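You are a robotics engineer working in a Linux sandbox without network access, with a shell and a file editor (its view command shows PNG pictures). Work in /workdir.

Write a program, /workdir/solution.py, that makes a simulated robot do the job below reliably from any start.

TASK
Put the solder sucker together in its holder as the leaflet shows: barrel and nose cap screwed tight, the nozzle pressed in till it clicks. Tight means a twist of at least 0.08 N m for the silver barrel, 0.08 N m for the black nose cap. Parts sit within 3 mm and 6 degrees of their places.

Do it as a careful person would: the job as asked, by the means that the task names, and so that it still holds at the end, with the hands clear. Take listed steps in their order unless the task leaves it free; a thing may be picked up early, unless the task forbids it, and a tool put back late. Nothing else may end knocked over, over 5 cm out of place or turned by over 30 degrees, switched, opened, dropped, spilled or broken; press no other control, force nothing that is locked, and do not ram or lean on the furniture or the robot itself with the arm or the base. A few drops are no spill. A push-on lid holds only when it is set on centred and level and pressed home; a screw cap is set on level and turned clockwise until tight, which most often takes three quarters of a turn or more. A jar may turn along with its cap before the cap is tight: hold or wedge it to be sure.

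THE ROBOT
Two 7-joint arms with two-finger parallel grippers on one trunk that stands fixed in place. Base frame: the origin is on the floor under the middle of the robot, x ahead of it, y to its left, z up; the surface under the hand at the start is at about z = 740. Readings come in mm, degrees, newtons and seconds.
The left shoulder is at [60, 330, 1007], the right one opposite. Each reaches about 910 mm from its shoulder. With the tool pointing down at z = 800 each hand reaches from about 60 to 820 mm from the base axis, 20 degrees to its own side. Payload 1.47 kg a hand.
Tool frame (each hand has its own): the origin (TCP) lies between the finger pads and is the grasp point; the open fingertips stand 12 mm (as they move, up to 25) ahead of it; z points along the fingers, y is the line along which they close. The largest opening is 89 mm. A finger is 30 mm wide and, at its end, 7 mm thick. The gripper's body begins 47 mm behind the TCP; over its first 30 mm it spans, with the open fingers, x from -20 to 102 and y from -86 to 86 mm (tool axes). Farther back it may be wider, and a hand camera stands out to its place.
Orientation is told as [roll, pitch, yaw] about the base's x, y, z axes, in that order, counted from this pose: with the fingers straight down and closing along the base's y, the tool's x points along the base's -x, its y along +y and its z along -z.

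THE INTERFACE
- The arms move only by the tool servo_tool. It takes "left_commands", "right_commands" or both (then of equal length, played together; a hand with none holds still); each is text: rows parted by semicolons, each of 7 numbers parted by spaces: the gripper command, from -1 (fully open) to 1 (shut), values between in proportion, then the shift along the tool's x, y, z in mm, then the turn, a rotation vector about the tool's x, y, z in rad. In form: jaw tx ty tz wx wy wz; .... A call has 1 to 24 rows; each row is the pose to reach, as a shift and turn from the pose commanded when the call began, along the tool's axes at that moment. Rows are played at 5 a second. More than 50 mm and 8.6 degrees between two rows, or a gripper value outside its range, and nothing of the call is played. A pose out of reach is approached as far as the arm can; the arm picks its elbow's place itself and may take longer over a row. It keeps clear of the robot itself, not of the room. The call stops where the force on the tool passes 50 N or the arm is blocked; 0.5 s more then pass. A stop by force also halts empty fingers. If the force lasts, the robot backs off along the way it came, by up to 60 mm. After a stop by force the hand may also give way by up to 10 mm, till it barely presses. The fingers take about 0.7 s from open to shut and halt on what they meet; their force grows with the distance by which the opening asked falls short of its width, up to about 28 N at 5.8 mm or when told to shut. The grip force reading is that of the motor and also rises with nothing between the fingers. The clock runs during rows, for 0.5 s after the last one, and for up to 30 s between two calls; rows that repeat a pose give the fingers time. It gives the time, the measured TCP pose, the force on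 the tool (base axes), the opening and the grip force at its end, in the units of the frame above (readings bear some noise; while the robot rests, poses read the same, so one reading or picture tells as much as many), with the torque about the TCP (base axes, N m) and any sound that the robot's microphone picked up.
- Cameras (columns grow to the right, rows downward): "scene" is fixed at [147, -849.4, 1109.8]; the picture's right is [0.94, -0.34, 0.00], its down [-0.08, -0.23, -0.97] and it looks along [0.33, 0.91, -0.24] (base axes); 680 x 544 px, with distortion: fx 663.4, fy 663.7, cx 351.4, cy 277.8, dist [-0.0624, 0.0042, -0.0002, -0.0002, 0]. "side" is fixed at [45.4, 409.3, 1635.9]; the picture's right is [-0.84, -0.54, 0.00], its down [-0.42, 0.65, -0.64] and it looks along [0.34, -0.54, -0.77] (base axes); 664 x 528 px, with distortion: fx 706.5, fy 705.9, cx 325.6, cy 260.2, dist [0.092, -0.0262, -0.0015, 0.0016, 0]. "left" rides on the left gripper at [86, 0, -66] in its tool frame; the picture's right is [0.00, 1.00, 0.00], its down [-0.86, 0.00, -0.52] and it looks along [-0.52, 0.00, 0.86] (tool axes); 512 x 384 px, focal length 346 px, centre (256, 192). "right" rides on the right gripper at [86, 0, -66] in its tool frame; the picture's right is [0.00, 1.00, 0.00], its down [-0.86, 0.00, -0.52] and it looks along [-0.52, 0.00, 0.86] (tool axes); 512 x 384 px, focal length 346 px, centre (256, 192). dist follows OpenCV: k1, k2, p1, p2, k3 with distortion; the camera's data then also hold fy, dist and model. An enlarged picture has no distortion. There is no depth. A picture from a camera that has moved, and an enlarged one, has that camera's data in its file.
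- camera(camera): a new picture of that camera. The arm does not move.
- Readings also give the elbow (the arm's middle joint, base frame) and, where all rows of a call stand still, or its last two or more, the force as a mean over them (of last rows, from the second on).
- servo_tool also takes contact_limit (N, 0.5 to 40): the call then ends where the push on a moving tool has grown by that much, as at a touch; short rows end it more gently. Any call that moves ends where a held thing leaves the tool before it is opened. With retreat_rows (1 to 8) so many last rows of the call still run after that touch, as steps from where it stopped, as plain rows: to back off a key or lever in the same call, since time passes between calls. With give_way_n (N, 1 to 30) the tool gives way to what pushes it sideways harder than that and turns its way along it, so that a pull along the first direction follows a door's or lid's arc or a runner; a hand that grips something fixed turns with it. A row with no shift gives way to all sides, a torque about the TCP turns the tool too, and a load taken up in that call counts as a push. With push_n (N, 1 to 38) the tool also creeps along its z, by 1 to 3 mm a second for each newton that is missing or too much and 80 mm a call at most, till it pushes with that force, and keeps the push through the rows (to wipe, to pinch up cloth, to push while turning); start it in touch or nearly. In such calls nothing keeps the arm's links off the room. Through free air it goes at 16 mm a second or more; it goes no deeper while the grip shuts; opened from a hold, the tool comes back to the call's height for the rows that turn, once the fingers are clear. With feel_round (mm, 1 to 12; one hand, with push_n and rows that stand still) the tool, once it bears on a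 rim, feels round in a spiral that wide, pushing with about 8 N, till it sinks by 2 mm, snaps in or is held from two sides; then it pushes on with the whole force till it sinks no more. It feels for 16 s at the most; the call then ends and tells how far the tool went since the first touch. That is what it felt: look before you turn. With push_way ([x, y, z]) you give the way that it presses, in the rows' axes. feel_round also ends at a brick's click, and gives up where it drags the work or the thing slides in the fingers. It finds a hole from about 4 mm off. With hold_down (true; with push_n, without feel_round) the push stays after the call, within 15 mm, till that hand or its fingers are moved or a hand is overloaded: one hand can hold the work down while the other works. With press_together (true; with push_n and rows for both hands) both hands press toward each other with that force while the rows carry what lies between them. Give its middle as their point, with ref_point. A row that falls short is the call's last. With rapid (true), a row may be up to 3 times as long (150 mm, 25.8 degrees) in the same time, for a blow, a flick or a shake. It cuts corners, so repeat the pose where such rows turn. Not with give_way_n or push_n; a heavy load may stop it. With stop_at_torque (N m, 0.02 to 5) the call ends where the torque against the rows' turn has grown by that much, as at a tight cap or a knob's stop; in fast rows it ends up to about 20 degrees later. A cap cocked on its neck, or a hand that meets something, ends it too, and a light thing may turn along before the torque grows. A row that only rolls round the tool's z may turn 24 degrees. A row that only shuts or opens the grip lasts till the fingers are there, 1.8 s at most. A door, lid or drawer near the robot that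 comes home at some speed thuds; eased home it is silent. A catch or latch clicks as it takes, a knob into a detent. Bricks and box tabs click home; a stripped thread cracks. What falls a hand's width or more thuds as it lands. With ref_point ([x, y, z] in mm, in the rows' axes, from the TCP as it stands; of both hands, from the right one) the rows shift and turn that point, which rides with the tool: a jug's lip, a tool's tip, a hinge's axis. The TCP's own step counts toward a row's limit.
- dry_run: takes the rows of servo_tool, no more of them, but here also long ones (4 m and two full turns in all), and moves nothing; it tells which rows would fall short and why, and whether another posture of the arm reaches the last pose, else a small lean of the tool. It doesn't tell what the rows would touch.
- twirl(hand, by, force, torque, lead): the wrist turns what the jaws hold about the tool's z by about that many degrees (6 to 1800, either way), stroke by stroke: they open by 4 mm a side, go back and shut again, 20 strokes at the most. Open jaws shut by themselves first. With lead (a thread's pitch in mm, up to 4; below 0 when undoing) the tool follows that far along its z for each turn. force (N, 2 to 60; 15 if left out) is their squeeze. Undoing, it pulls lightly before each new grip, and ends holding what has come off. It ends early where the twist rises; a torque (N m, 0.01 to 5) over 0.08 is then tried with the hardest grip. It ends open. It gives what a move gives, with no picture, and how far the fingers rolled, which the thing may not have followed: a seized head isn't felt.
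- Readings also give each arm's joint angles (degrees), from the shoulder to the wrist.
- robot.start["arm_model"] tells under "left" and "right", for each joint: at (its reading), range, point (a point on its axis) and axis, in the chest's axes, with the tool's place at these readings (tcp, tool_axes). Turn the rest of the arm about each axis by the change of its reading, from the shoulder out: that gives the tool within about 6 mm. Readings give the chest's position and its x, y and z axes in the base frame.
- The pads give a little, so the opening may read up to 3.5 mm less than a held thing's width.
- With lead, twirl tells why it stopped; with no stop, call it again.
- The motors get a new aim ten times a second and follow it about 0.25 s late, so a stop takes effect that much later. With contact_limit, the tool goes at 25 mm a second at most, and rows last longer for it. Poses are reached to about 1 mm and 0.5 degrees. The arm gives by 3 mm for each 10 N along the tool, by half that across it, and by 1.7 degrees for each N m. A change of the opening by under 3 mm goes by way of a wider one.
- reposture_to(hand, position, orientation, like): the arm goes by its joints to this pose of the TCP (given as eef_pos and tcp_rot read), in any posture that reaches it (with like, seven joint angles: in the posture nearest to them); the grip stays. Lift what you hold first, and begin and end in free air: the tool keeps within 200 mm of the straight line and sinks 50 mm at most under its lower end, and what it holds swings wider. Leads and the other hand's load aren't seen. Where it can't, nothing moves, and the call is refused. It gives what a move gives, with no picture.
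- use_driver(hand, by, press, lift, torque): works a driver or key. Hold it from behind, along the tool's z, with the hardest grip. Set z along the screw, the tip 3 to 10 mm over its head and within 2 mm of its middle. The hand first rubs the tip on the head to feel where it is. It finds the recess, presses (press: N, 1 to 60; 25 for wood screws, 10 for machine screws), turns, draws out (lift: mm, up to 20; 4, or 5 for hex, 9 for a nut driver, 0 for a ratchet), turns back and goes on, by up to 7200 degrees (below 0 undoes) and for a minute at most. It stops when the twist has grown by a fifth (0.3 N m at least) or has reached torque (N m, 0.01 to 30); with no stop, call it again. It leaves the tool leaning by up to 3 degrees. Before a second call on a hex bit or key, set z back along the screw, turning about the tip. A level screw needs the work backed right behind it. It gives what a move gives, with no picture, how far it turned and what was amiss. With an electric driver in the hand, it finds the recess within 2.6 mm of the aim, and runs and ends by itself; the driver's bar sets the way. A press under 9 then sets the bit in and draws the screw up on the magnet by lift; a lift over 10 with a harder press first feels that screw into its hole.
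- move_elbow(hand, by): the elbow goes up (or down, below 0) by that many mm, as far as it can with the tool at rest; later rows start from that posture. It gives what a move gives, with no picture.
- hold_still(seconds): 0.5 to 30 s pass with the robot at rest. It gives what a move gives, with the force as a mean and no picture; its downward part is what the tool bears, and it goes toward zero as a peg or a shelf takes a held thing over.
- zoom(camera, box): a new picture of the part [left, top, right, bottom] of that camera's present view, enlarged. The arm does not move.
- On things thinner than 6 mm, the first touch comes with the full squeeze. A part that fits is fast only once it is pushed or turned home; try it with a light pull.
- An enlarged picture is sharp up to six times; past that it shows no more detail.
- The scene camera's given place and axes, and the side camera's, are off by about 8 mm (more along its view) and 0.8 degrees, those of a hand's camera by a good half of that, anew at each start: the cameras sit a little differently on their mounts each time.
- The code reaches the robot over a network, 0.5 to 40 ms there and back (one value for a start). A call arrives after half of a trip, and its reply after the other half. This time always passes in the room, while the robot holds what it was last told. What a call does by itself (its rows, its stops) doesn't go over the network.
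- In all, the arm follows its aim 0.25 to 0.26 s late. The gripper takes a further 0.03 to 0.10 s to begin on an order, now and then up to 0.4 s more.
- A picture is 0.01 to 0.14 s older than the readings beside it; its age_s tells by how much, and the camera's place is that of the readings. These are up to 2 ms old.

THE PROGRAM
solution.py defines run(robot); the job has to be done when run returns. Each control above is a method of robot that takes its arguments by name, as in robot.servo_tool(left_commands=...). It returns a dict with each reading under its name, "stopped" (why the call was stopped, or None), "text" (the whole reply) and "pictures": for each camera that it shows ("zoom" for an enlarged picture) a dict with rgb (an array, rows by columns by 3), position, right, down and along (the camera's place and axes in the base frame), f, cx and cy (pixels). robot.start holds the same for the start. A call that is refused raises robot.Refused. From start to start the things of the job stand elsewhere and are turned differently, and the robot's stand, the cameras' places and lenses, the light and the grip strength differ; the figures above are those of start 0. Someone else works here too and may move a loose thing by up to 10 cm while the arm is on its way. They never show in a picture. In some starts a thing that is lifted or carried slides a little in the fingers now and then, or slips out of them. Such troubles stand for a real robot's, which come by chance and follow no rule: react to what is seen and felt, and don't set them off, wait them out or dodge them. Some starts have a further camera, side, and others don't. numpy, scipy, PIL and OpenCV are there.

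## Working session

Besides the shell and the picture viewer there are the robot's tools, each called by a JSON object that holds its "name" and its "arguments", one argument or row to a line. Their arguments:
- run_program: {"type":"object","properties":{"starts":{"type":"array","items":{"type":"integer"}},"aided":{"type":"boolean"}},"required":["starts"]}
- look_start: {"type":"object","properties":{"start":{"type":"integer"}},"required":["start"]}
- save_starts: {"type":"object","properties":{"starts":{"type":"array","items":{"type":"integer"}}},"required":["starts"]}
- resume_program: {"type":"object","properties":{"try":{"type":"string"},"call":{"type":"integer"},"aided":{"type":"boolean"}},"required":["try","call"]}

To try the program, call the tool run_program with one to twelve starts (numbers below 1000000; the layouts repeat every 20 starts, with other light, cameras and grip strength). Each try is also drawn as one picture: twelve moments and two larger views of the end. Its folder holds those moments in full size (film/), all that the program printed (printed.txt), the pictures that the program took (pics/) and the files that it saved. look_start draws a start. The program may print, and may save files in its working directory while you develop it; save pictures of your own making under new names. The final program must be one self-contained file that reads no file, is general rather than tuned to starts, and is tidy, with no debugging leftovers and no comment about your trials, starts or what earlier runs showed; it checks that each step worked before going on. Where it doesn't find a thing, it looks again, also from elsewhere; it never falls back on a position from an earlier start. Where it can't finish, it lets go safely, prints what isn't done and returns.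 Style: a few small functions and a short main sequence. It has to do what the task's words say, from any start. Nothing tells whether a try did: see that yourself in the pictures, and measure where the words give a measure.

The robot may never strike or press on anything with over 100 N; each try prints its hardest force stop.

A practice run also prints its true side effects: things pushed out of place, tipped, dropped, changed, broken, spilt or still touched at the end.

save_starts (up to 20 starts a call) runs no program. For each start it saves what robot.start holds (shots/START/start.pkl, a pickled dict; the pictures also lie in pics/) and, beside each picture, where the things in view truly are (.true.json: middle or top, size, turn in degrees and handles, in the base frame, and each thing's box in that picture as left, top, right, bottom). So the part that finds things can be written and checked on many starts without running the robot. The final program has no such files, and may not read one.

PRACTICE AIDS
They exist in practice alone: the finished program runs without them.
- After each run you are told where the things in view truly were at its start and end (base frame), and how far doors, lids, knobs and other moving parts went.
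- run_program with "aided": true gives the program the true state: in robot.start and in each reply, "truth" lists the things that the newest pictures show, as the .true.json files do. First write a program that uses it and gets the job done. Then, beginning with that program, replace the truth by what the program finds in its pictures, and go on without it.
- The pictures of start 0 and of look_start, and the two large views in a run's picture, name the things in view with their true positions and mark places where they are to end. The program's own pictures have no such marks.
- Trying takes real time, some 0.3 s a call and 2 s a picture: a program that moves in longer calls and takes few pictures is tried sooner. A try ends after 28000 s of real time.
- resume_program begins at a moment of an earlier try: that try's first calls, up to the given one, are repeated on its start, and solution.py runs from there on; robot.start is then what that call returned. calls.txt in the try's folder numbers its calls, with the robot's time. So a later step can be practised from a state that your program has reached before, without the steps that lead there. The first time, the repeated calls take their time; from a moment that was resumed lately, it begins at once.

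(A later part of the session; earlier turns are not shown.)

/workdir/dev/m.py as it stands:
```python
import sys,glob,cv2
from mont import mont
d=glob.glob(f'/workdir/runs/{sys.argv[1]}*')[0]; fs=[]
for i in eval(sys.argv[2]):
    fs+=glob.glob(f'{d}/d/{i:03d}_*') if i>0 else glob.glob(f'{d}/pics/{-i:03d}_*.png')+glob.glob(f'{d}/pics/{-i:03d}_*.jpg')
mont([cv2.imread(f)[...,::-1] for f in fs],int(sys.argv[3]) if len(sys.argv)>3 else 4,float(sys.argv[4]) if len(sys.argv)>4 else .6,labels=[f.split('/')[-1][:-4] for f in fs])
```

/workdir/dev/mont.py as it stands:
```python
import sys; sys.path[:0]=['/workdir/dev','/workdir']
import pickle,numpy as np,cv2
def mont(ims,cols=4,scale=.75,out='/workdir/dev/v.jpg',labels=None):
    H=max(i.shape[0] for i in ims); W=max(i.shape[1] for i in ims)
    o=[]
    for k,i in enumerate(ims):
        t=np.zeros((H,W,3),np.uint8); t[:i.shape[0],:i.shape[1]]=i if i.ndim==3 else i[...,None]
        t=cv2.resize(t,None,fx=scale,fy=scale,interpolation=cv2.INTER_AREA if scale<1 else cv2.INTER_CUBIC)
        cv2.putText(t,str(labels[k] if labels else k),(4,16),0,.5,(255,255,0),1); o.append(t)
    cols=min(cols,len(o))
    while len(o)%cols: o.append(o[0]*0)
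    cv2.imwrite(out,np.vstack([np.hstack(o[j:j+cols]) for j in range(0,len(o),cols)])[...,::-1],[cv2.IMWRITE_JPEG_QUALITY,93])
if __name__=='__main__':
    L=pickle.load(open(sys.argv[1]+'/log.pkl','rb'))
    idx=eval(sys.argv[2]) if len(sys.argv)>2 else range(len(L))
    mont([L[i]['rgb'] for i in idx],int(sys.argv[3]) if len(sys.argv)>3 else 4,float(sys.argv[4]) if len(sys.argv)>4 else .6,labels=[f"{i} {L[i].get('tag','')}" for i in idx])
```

```bash
cd /workdir/dev; python m.py 019_start57 "[53,54,55,56,59,60]" 3 .9; cd ../runs; grep -v "^\[" 019_start56/o.txt | grep -E "cap|loose" | cut -c1-220; grep -A2 "fit handle" 019_start50/o.txt | cut -c1-1500 | head -n 8;  grep "filter" 019_start46/o.txt | cut -c1-200 | head -5; grep -c . 019_start57/c.txt; grep -E "^#4(5|4)[0-9]" 019_start57/c.txt | cut -c1-140 | head -0
```

```text
  search cap [(0.4, 468, 33, 766), (0.18, 472, 34, 740), (0.15, 432, -51, 766), (0.14, 482, 82, 766)]
  loose {'handle': [528, 45, 745], 'piston': [527, 134, 745], 'barrel': [281, 164, 740], 'spring': [598, 171, 740], 'filter': [420, 116, 766], 'cap': [468, 33, 766], 'nozzle': [414, 40, 760]}
  fit cap 0.08 foot [473.76  31.69 765.95] axis [0. 0.] yaw 0.0 | moved [ 5.26 -1.31 -0.05] top [ 5.26 -1.31 -0.05] pics [41, 42]
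  fit cap 0.02 foot [472.03  31.04 739.99] axis [0. 0.] yaw 0.0 | moved [ 0.53 -3.46 -0.01] top [ 0.53 -3.46 -0.01] pics [43, 44]
  fit cap 0.23 foot [436.47 -50.   765.71] axis [0. 0.] yaw 0.0 | moved [ 3.97  1.   -0.29] top [ 3.97  1.   -0.29] pics [45, 46]
  search cap [(0.42, 500, 80, 766), (0.13, 508, 84, 740), (0.13, 689, -130, 740), (0.13, 682, -106, 766)]
  loose {'cap': [500, 80, 766], 'nozzle': [414, 40, 760]}
  fit cap 0.44 foot [499.92  80.08 766.31] axis [0. 0.] yaw 0.0 | moved [-0.08  0.58  0.31] top [-0.08  0.58  0.31] pics [47, 48]
  fit cap 0.36 foot [434.41 -49.74 919.74] axis [ 0.8 -1.5] yaw -0.1 | moved [0.19 0.57 0.14] top [0.42 0.15 0.13] pics [49, 50]
  fit cap 0.43 foot [434.95 -50.12 895.64] axis [-1.22  0.61] yaw -1.1 | moved [ 0.75 -0.16  0.17] top [ 0.44 -0.01  0.17] pics [53, 54]
  fit handle 0.42 foot [514.03  16.78 744.65] axis [-0.03  0.2 ] yaw -16.6 | moved [ 0.05  0.1  -0.04] top [ 0.02 -0.01 -0.04] pics [4, 5]
  fit handle 0.35 foot [ 434.62 -103.46  797.65] axis [-0.08  0.63] yaw -7.7 | moved [-0.59 -0.26  1.4 ] top [-0.59  0.73  1.4 ] pics [6, 7]
[0.6 0.7] 9.8 [0. 0. 0.]; [ 0.3 -0.2] 6.6 [-0.1 -0.4 -0.1]; [-0.1  0.7] 3.9 [-0.1  0.1 -0.2]; [-0.  -0.1] 2.9 [ 0.1 -0.3 -0.1]; [-1.4  0.9] 1.3 [ 0.5 -0.4 -0.3]; [0.4 0.2] -0.6 [ 0.  -0.2 -0.4]; [0.5 0.3] -0.9 [-0.1 -0.3  2.2]; [0.1 0. ] -1.1 [ 0.4 -0.7  6.4]; [-0.4 -1.1] -0.6 [2.  0.4 1.3]; [-0.2 -0.7] -0.7 [ 1.5 -0.9  3.2]; [ 0.  -0.5] -1.0 [ 0.1 -0.4  5.2]; [-0.1 -0.3] -0.9 [ 0.2 -2.6  9.6]; [-0.1 -0.1] -0.6 [ 2.  -0.6  1.3]; [-0.1  0.1] -0.7 [ 1.2 -2.   3.2]; [-0.1  0.2] -0.8 [ 1.1 -3.4  7.6]; [-1.5  0.4] 0.7 [ 0.3  0.1 -0. ]; [0.7 0.3] 0.7 [-0.2  0.  -0. ]; [ 0.4 -0.1] -0.3 [-0.3  0.3 -0.3]; [0.1 0.1] -0.8 [-1.6  0.2  4. ]; [1.1 0.1] -0.8 [-2.6 -1.5  7.3]; [1.  0.6] 0.0 [ 0.1  0.2 -0.1];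 [ 0.9 -0.1] -0.9 [1.1 0.2 1.8]; [0.9 0. ] -1.0 [ 2.6 -1.3  5.3]; [ 0.9 -0. ] -1.1 [ 2.7 -2.   9.3]; [-2.2  0.2] -0.5 [ 2.6 -0.7  1.4]; [-1.7 -0.2] -1.1 [ 0.4 -0.1  2.6]; [-1.6 -0.3] -1.1 [-1.2 -0.1  3.6]; [ 0.8 -0. ] -1.2 [-2.8 -1.5  8.6]; [ 0.4 -1.3] -0.1 [-0.1  0.2  0.3]; [0.8 0.2] -0.6 [ 0.3 -0.  -0.4]; [1.  0.2] -0.9 [-0.6 -1.3  3.9]; [1.  0.2] -0.9 [ 1.4 -1.4  4.2]; [1.1 0.1] -1.0 [ 0.6 -1.6  8.6]; [-0.6  0.4] -0.4 [ 2.5 -0.8  0.9]; [-0.5  0.5] -0.6 [ 1.8 -1.3  4.2]; [-0.5  0.5] -1.0 [ 1.2 -0.6  6. ]; [-0.2  0.1] -1.2 [-0.5 -0.9  8.7]; [-0.5 -0.7] -0.8 [1.3 0.5 1.5]; [-0.3 -0.6] -1.2 [ 0.5 -1.   4.9]; [-0.1 -0.2] -1.1 [-2.2 -2.5  8.6]; [0.6 1.4] 0.8 [-0.  -0.1  0.1]; [-0.2  0. ] -0.9 [ 0.6 -0.1  0.8]; [-0.  -0.4] -0.8 [2.  0.8 1.8]; [ 0.2 -0.4] -1.1 [ 0.7 -0.8  6.8]; [-1.8 -2. ] 0.4
[-0.5 -0.6] 8.8 [0. 0. 0.]; [ 0.9 -0.2] 4.3 [ 0.  -0.3 -0.6]; [-0.5  0.5] 2.3 [ 0.4  0.  -0.3]; [-0.5  0.5] 2.3 [-0.3 -0.1 -0.4]; [-0.5  0.5] 2.3 [ 0.  -0.  -0.2]; [-0.5 -0.4] 0.1 [-0.1  0.3 -0.5]; [0.1 0.4] -0.5 [ 0.2  0.1 -0.4]; [0.8 0.1] -1.4 [0.3 0.1 1.2]; [0.7 0.2] -1.5 [ 0.1 -1.1  6.6]; [-0.4 -0.1] -0.4 [ 2.  -0.2  0.8]; [ 0.2 -0.1] -0.9 [ 1.4 -0.4  2.2]; [ 0.7 -0.1] -1.7 [ 1.  -0.7  4.2]; [0.7 0. ] -1.7 [ 0.5 -1.2  7.4]; [ 0.3 -0.7] -1.0 [1.9 0.7 1.5]; [ 0.3 -0.6] -1.1 [1.7 0.3 4.5]; [ 0.7 -0.5] -1.5 [ 2.2 -0.1  5. ]; [ 0.6 -0.2] -1.6 [ 1.1 -1.8  8. ]; [-1.5  1. ] 0.1 [ 1.3 -0.3  0.5]; [0.2 0.7] -0.9 [ 0.1 -0.1 -0.5]; [0.3 0.5] -1.3 [-1.4 -0.4  4.3]; [0.1 0.4] -1.4 [-2.  -1.2  8.7]; [ 0.2 -0.8] -0.5 [-0.1  0.4 -0. ]; [0.1 0.3] -1.3 [-0.2 -0.3  0.8]; [0.2 0.2] -1.4 [ 0.2 -0.8  4.3]; [0.2 0.1] -1.4 [ 0.3 -1.6  6.4]; [0.3 0. ] -1.2 [2.1 0.8 2.3]; [0.3 0.1] -1.3 [ 1.3 -1.5  5.1]; [0.3 0.1] -1.3 [ 0.6 -1.2  7.9]; [-0.3 -0.2] -0.9 [2.6 0.3 1.4]; [-0.1 -0.2] -1.2 [ 2.1 -1.   4.6]; [-0.1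 -0.2] -1.3 [ 1.3 -1.1  7.9]; [-1.3 -0.8] -0.3 [1.5 0.  0.8]; [-0.5 -0.4] -0.9 [0.6 0.  0.8]; [-0.2 -0.3] -1.3 [-1.  -0.5  2.6]; [-0.3 -0.1] -1.6 [-1.4  0.3  4.4]; [ 0.4 -0.2] -1.7 [-2.5 -0.9  9.4]; [ 0.4 -0.8] -1.0 [0.5 1.  1.1]; [ 0.3 -0.9] -1.0 [1.1 1.4 2.5]; [ 0.3 -0.2] -1.4 [ 1.3 -2.2  5.7]; [0.5 0.2] -1.6 [-1.9 -3.2 11.4]; [-1.3  2.1] 0.3 [ 0.6 -0.5  0.2]; [-0.   0.4] -0.7 [ 0.2  0.4 -0.2]; [0.2 0.5] -1.4 [ 0.6 -0.4  3. ]; [0.5 0.2] -1.6 [ 0.8 -0.2  5. ]; [0.6 0.2] -1.7 [ 1.2 -0.7  7.8]; 
[1.  0.7] 7.6 [0. 0. 0.]; [ 0.4 -0.3] 4.2 [-0.   0.  -0.1]; [ 0.9 -0.2] 2.1 [-0.  -0.1 -0.5]; [-0.3 -0.4] 1.9 [-0.2 -0.   0. ]; [-0.4  0.7] 1.8 [0.4 0.2 0.1]; [-0.3 -0.5] 0.6 [ 0.2 -0.2 -0.2]; [ 0.9 -0. ] 0.8 [ 0.1  0.  -0.3]; [-0.3 -0.4] 0.5 [ 0.1 -0.2 -0.3]; [ 0.3 -0.2] -1.2 [0.7 0.1 0.3]; [ 0.5 -0.4] -1.3 [1.3 0.2 2.3]; [ 0.8 -0.1] -1.8 [ 2.3 -0.8  4.2]; [0.8 0.1] -2.0 [ 1.7 -2.   7.4]; [-0.   0.2] -1.6 [ 2.6 -0.9  1.6]; [0.  0.3] -1.8 [ 2.  -1.5  5.2]; [0.  0.3] -1.8 [ 2.2 -0.6  6.8]; [-0.8 -0.3] -1.5 [2.7 0.6 0.8]; [-0.6 -0.1] -2.0 [ 1.1 -0.1  3. ]; [-0.6  0. ] -2.1 [-1.  -1.5  8.6]; [0.2 0.2] -0.1 [ 0.2  0.2 -0.3]; [0.1 0.9] -1.2 [ 0.4 -0.6  0.6]; [0.1 0.8] -1.4 [-1.4 -0.5  4.3]; [-0.3  0.6] -1.4 [-2.5 -0.7  6.7]; [ 0.8 -0.2] -0.3 [-0.9  0.4  0.3]; [ 0.1 -0.2] -1.2 [-0.8 -0.3  2.8]; [-0.3  0.1] -1.9 [-1.7 -0.6  5.5]; [-0.3  0.2] -1.9 [-1.7 -1.1  9.1]; [-0.8 -0.5] -1.4 [0.9 0.  0.5]; [-0.5 -0.5] -1.6 [-0.5  1.5  2.3]; [-0.3 -0. ] -2.0 [-2.6 -0.4  8.7]; [ 0.5 -1.1] -0.3 [-0.1  0.1 -0.2]; [0.4 0.3] -1.2 [-0.  -0.1  0.5]; [0.2 0.5] -1.5 [-0.9 -0.2  2.4]; [-0.   0.4] -1.7 [-0.6 -0.5  4.8]; [-0.2  0.2] -1.9 [-2.  -1.2  7.4]; [-0.4  0.1] -1.5 [-0.2  0.1  0.2]; [-0.3  0.1] -1.9 [ 0.  -0.3  1.6]; [-0.1 -0.1] -2.0 [-1.   0.1  4.8]; [-0.2  0. ] -2.0 [-1.9 -0.9  7.5]; [-0.  -1.1] -1.0 [-0.2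  0.2  0.1]; [-0.2  0.4] -1.9 [-1.7 -1.7  4. ]; [0.5 0.6] -2.0 [-2.5 -2.8  8. ]; [0.7 0.2] -1.7 [ 0.6  0.  -0. ]; [0.5 0.3] -1.7 [ 1.3 -1.7  2.4]; [0.5 0.2] -1.7 [ 2.1 -1.   3.7]; [0.7 0.1] -1.9 
  fit piston 0.42 foot [541.74 104.47 745.1 ] axis [-1.19 -1.92] yaw -0.0 | moved [1.24 2.47 0.1 ] top [-0.34 -0.08  0.04] pics [14, 15]
  fit piston 0.46 foot [434.87 -99.56 850.57] axis [-0.55  0.18] yaw 0.6 | moved [ 0.43  0.36 -0.87] top [-0.43  0.75 -0.88] pics [16, 17]
  search filter [(0.36, 506, 174, 740), (0.32, 503, 171, 766), (0.25, 558, 165, 766), (0.2, 566, 171, 740)]
  loose {'handle': [551, 69, 745], 'piston': [545, 159, 745], 'barrel': [646, -94, 740], 'spring': [304, -14, 740], 'filter': [506, 174, 740], 'cap': [472, 92, 766], 'nozzle': [438, 62, 760]}
  fit filter 0.21 foot [506.14 175.92 740.12] axis [0. 0.] yaw 0.0 | moved [0.14 1.92 0.12] top [0.14 1.92 0.12] pics [33, 34]
  fit filter 0.46 foot [502.71 169.54 766.06] axis [0. 0.] yaw 0.0 | moved [-0.29 -1.46  0.06] top [-0.29 -1.46  0.06] pics [35, 36]
  fit filter 0.30 foot [485.57 -49.15 919.19] axis [ 0.85 -0.34] yaw -1.1 | moved [-0.34  0.42 -0.06] top [-0.19  0.36 -0.07] pics [37, 38]
438
```

View /workdir/dev/v.jpg

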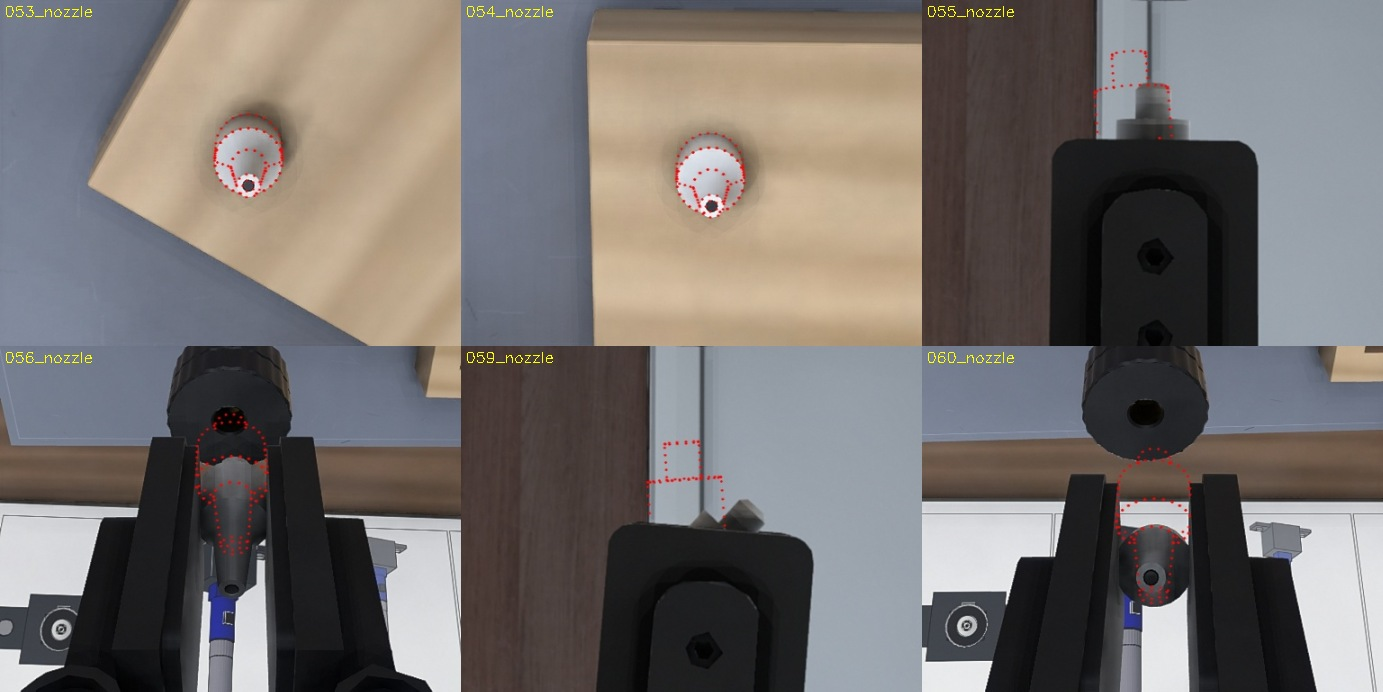

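```bash
cd /workdir/dev; python m.py 019_start50 "[4,5,6,7,8,9,10,11]" 4 .75; cd ../runs; grep -o "fit handle.*" 019_start50/o.txt | cut -c1-150; for d in 019_start*; do grep -o "fit handle.*" $d/o.txt | awk '{for(i=1;i<=NF;i++) if($i=="yaw") printf "%s ", $(i+1)}'; grep -o "fit holder.*" $d/o.txt | awk '{for(i=1;i<=NF;i++) if($i=="yaw") printf "holder %s ", $(i+1)}';  grep -B5 "snap" $d/c.txt | grep -o "F\[[^]]*\]" | awk '{printf "%s ", $3}'; echo $d; done; sed -n '/#7[0-9] /,/#10[0-9] /p' 019_start50/c.txt | sed -n 3,22p | cut -c1-150
```

```text
fit handle 0.42 foot [514.03  16.78 744.65] axis [-0.03  0.2 ] yaw -16.6 | moved [ 0.05  0.1  -0.04] top [ 0.02 -0.01 -0.04] pics [4, 5]
fit handle 0.35 foot [ 434.62 -103.46  797.65] axis [-0.08  0.63] yaw -7.7 | moved [-0.59 -0.26  1.4 ] top [-0.59  0.73  1.4 ] pics [6, 7]
fit handle 0.34 foot [ 436.09 -100.29  795.24] axis [-1.61 -0.33] yaw -1.6 | moved [ 1.18  0.28 -0.22] top [-1.31 -0.3  -0.25] pics [8, 9]
fit handle 0.35 foot [436.16 -99.23 796.6 ] axis [-1.27 -0.1 ] yaw -2.4 | moved [ 1.92  0.32 -0.14] top [-0.26  0.01 -0.16] pics [10, 11]
fit handle 0.38 foot [434.86 -99.86 747.34] axis [0.01 0.07] yaw 0.1 | moved [ 0.09  0.18 -0.19] top [ 0.1   0.29 -0.19] pics [12, 13]
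2.3 -0.5 -1.2 holder -0.3 3.6] 5.9] 6.9] 7.7] 9.1] 8.9] 019_start42
4.1 0.5 -2.0 holder -0.2 4.4] 6.7] 8.2] 8.5] 10.0] 10.7] 019_start46
-2.8 -1.3 -1.3 holder -0.7 3.5] 5.3] 7.1] 6.4] 9.4] 7.8] 019_start47
-16.6 -7.7 -1.6 -2.4 0.1 holder -0.7 2.3] 5.0] 6.7] 9.0] 10.8] 8.9] 019_start50
-24.9 2.1 -0.4 holder -0.2 3.9] 6.0] 6.8] 8.8] 10.7] 10.3] 019_start52
019_start55
1.2 -1.2 -0.1 holder -0.8 3.6] 4.9] 6.2] 8.1] 10.1] 10.3] 019_start56
-0.0 -0.6 -0.3 holder -0.1 019_start57
#73 t91.9 servo_tool right n14 {} -> [436.8, -100.2, 884.4] [0.0, 0.1, -80.2] F[0.1, -0.2, 0.3] T[0.02, -0.02, 0.01] gap 88.9 0.0  [-51.3, 7.5, 83.6, 
#75 t95.3 servo_tool right n14 {} -> [435.2, -100.2, 885.0] [-0.1, 0.1, -160.0] F[-0.5, 0.7, 0.0] T[0.01, 0.0, -0.03] gap 88.9 0.0  [-40.1, 1.5, 71.8,
#77 t120.7 servo_tool left n5 {} -> [429.5, 452.4, 1098.6] [0.1, -0.1, 44.8] F[0.0, -0.1, -0.2] T[0.02, 0.01, 0.0] gap 88.9 0.0  [-111.1, 47.2, 124.9,
#78 t125.5 reposture_to left n1 {'position': [430.0, 450.0, 1100.0], 'orientation': [0, -30, -90]} -> [430.5, 449.7, 1099.5] [0.1, -29.8, -90.0] F[0.6
#79 t127.4 servo_tool right n7 {} -> [432.4, -101.3, 1059.2] [-0.1, 0.1, -160.0] F[0.7, 0.0, 1.0] T[0.0, 0.0, 0.0] gap 88.9 0.0  [-36.4, -18.2, 58.8, 
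#80 t131.8 servo_tool right n19 {} -> [432.8, -358.7, 1102.3] [0.1, 0.1, -44.8] F[0.2, -0.2, 0.1] T[0.03, 0.0, 0.0] gap 88.9 0.0  [-21.8, -20.5, 13.8,
#81 t135.0 reposture_to right n1 {'position': [430.0, -360.0, 1100.0], 'orientation': [0, 0, -45]} -> [429.5, -360.6, 1100.1] [0.1, 0.2, -45.0] F[0.2,
#82 t138.4 servo_tool right n14 {} -> [514.6, 14.0, 884.9] [-0.1, -0.2, -59.8] F[0.3, -0.1, 0.3] T[0.03, -0.04, 0.02] gap 88.9 0.1  [-97.6, -36.8, 123
#84 t141.2 servo_tool right n11 {} -> [513.2, 18.4, 885.3] [0.1, -0.1, -0.2] F[0.5, -0.6, 1.1] T[0.01, -0.02, -0.02] gap 88.9 0.1  [-104.9, -31.4, 134
#86 t143.9 servo_tool right n4 {} -> [513.2, 18.6, 885.2] [0.1, -0.1, -0.2] F[0.3, -1.1, -0.4] T[0.01, 0.0, 0.03] gap 32.8 0.1  [-104.9, -31.5, 134.6,
#87 t145.5 servo_tool right n5 {} -> [513.7, 17.3, 885.4] [-0.5, 0.0, -16.4] F[-0.2, 0.1, 0.7] T[0.02, 0.0, 0.01] gap 32.8 0.0  [-102.6, -33.3, 131.2,
#88 t147.1 servo_tool right n3 {'contact_limit': 5} -> [515.1, 16.7, 865.4] [-0.1, -0.1, -16.8] F[0.1, -0.2, 0.2] T[0.02, 0.01, 0.01] gap 32.8 0.0  [-
#89 t148.3 servo_tool right n3 {} -> [515.2, 16.6, 867.6] [-0.1, -0.1, -16.8] F[-0.1, 0.5, 0.9] T[-0.01, 0.0, -0.01] gap 32.8 0.1  [-103.1, -34.6, 131
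#90 t149.4 servo_tool right n3 {} -> [513.8, 17.6, 867.3] [-0.1, -0.1, -16.8] F[0.5, -0.1, 0.2] T[0.02, 0.02, 0.0] gap 32.8 0.1  [-102.9, -34.5, 131.9
#91 t151.8 servo_tool right n3 {'contact_limit': 5} -> [512.2, 17.4, 831.0] [-0.1, -0.1, -16.8] F[0.7, 0.0, -0.7] T[0.02, -0.02, 0.01] gap 32.8 0.2  [
#92 t152.9 servo_tool right n3 {} -> [514.4, 16.9, 831.1] [-0.1, -0.1, -16.8] F[-0.6, -0.3, 0.1] T[0.0, 0.0, 0.01] gap 32.8 0.2  [-104.0, -37.7, 133.7
#93 t154.0 servo_tool right n3 {} -> [514.5, 16.9, 831.1] [-0.1, -0.1, -16.8] F[-0.7, -0.2, 0.1] T[0.01, -0.02, -0.03] gap 32.8 0.2  [-104.0, -37.7, 1
#94 t155.2 servo_tool right n3 {} -> [513.4, 17.5, 832.0] [-0.1, -0.1, -16.3] F[0.1, -0.5, 0.0] T[0.01, -0.01, 0.03] gap 32.8 0.2  [-103.8, -37.6, 133
#95 t156.3 servo_tool right n3 {} -> [513.4, 17.5, 832.1] [-0.1, -0.1, -16.3] F[0.4, 0.0, 0.3] T[0.0, 0.01, -0.02] gap 32.8 0.1  [-103.9, -37.6, 133.7
#96 t157.8 servo_tool right n4 {} -> [513.4, 17.5, 832.1] [-0.1, -0.1, -16.3] F[0.0, -0.8, -0.9] T[0.0, -0.02, 0.0] gap 21.1 7.5  [-103.9, -37.6, 133.
```

View /workdir/dev/v.jpg

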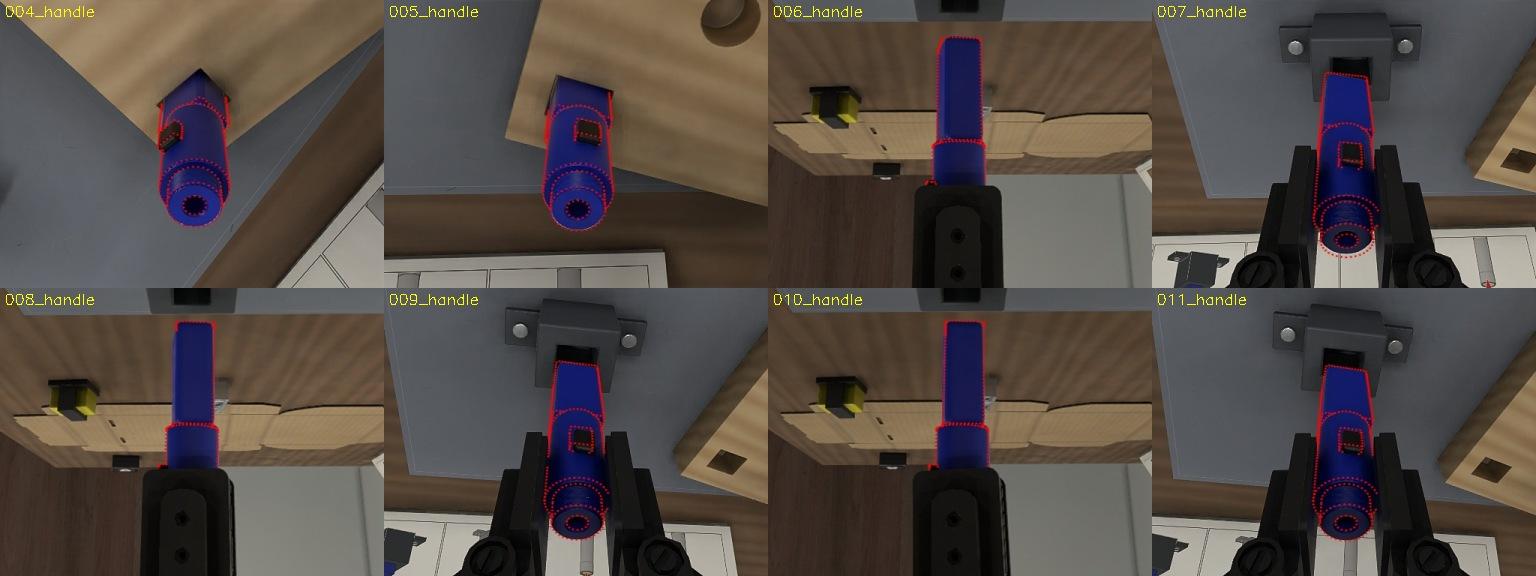

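```bash
cd /workdir; wc -l dev/sol.py; cat solution.py; ls dev runs
```

```text
813 dev/sol.py
import sys; sys.path.insert(0,'/workdir/dev')
from hooks import run
dev:
__pycache__
ba1.py
ba2.py
chk.py
core.py
f.py
hold.py
hooks.py
ik.py
ik2.py
ik3.py
lib.py
m.py
mont.py
prof.py
prof2.py
scene_a.jpg
scene_b.jpg
sol.py
sol_v1.py
t1.py
t2.py
t3.py
t4.py
t5.py
t6.py
t7.py
t8.py
t9.py
truth.py
v.jpg
v.png
v2.jpg
v2.png
vis.py
wrap.py

runs:
002_start7
003_start9
004_start4
005_start4
006_start20
006_start21
006_start25
006_start29
006_start30
006_start31
006_start32
006_start35
006_start36
006_start37
006_start38
006_start39
007_start36
008_start11
009_start0
010_start4
011_start4
012_start4
013_start4
014_start0
014_start11
014_start5
014_start8
015_start0
015_start1
015_start10
015_start11
015_start12
015_start13
015_start14
015_start2
015_start3
015_start6
016_start1
017_start1
018_start42
018_start46
018_start47
018_start50
018_start52
018_start55
018_start56
018_start57
019_start42
019_start46
019_start47
019_start50
019_start52
019_start55
019_start56
019_start57
```

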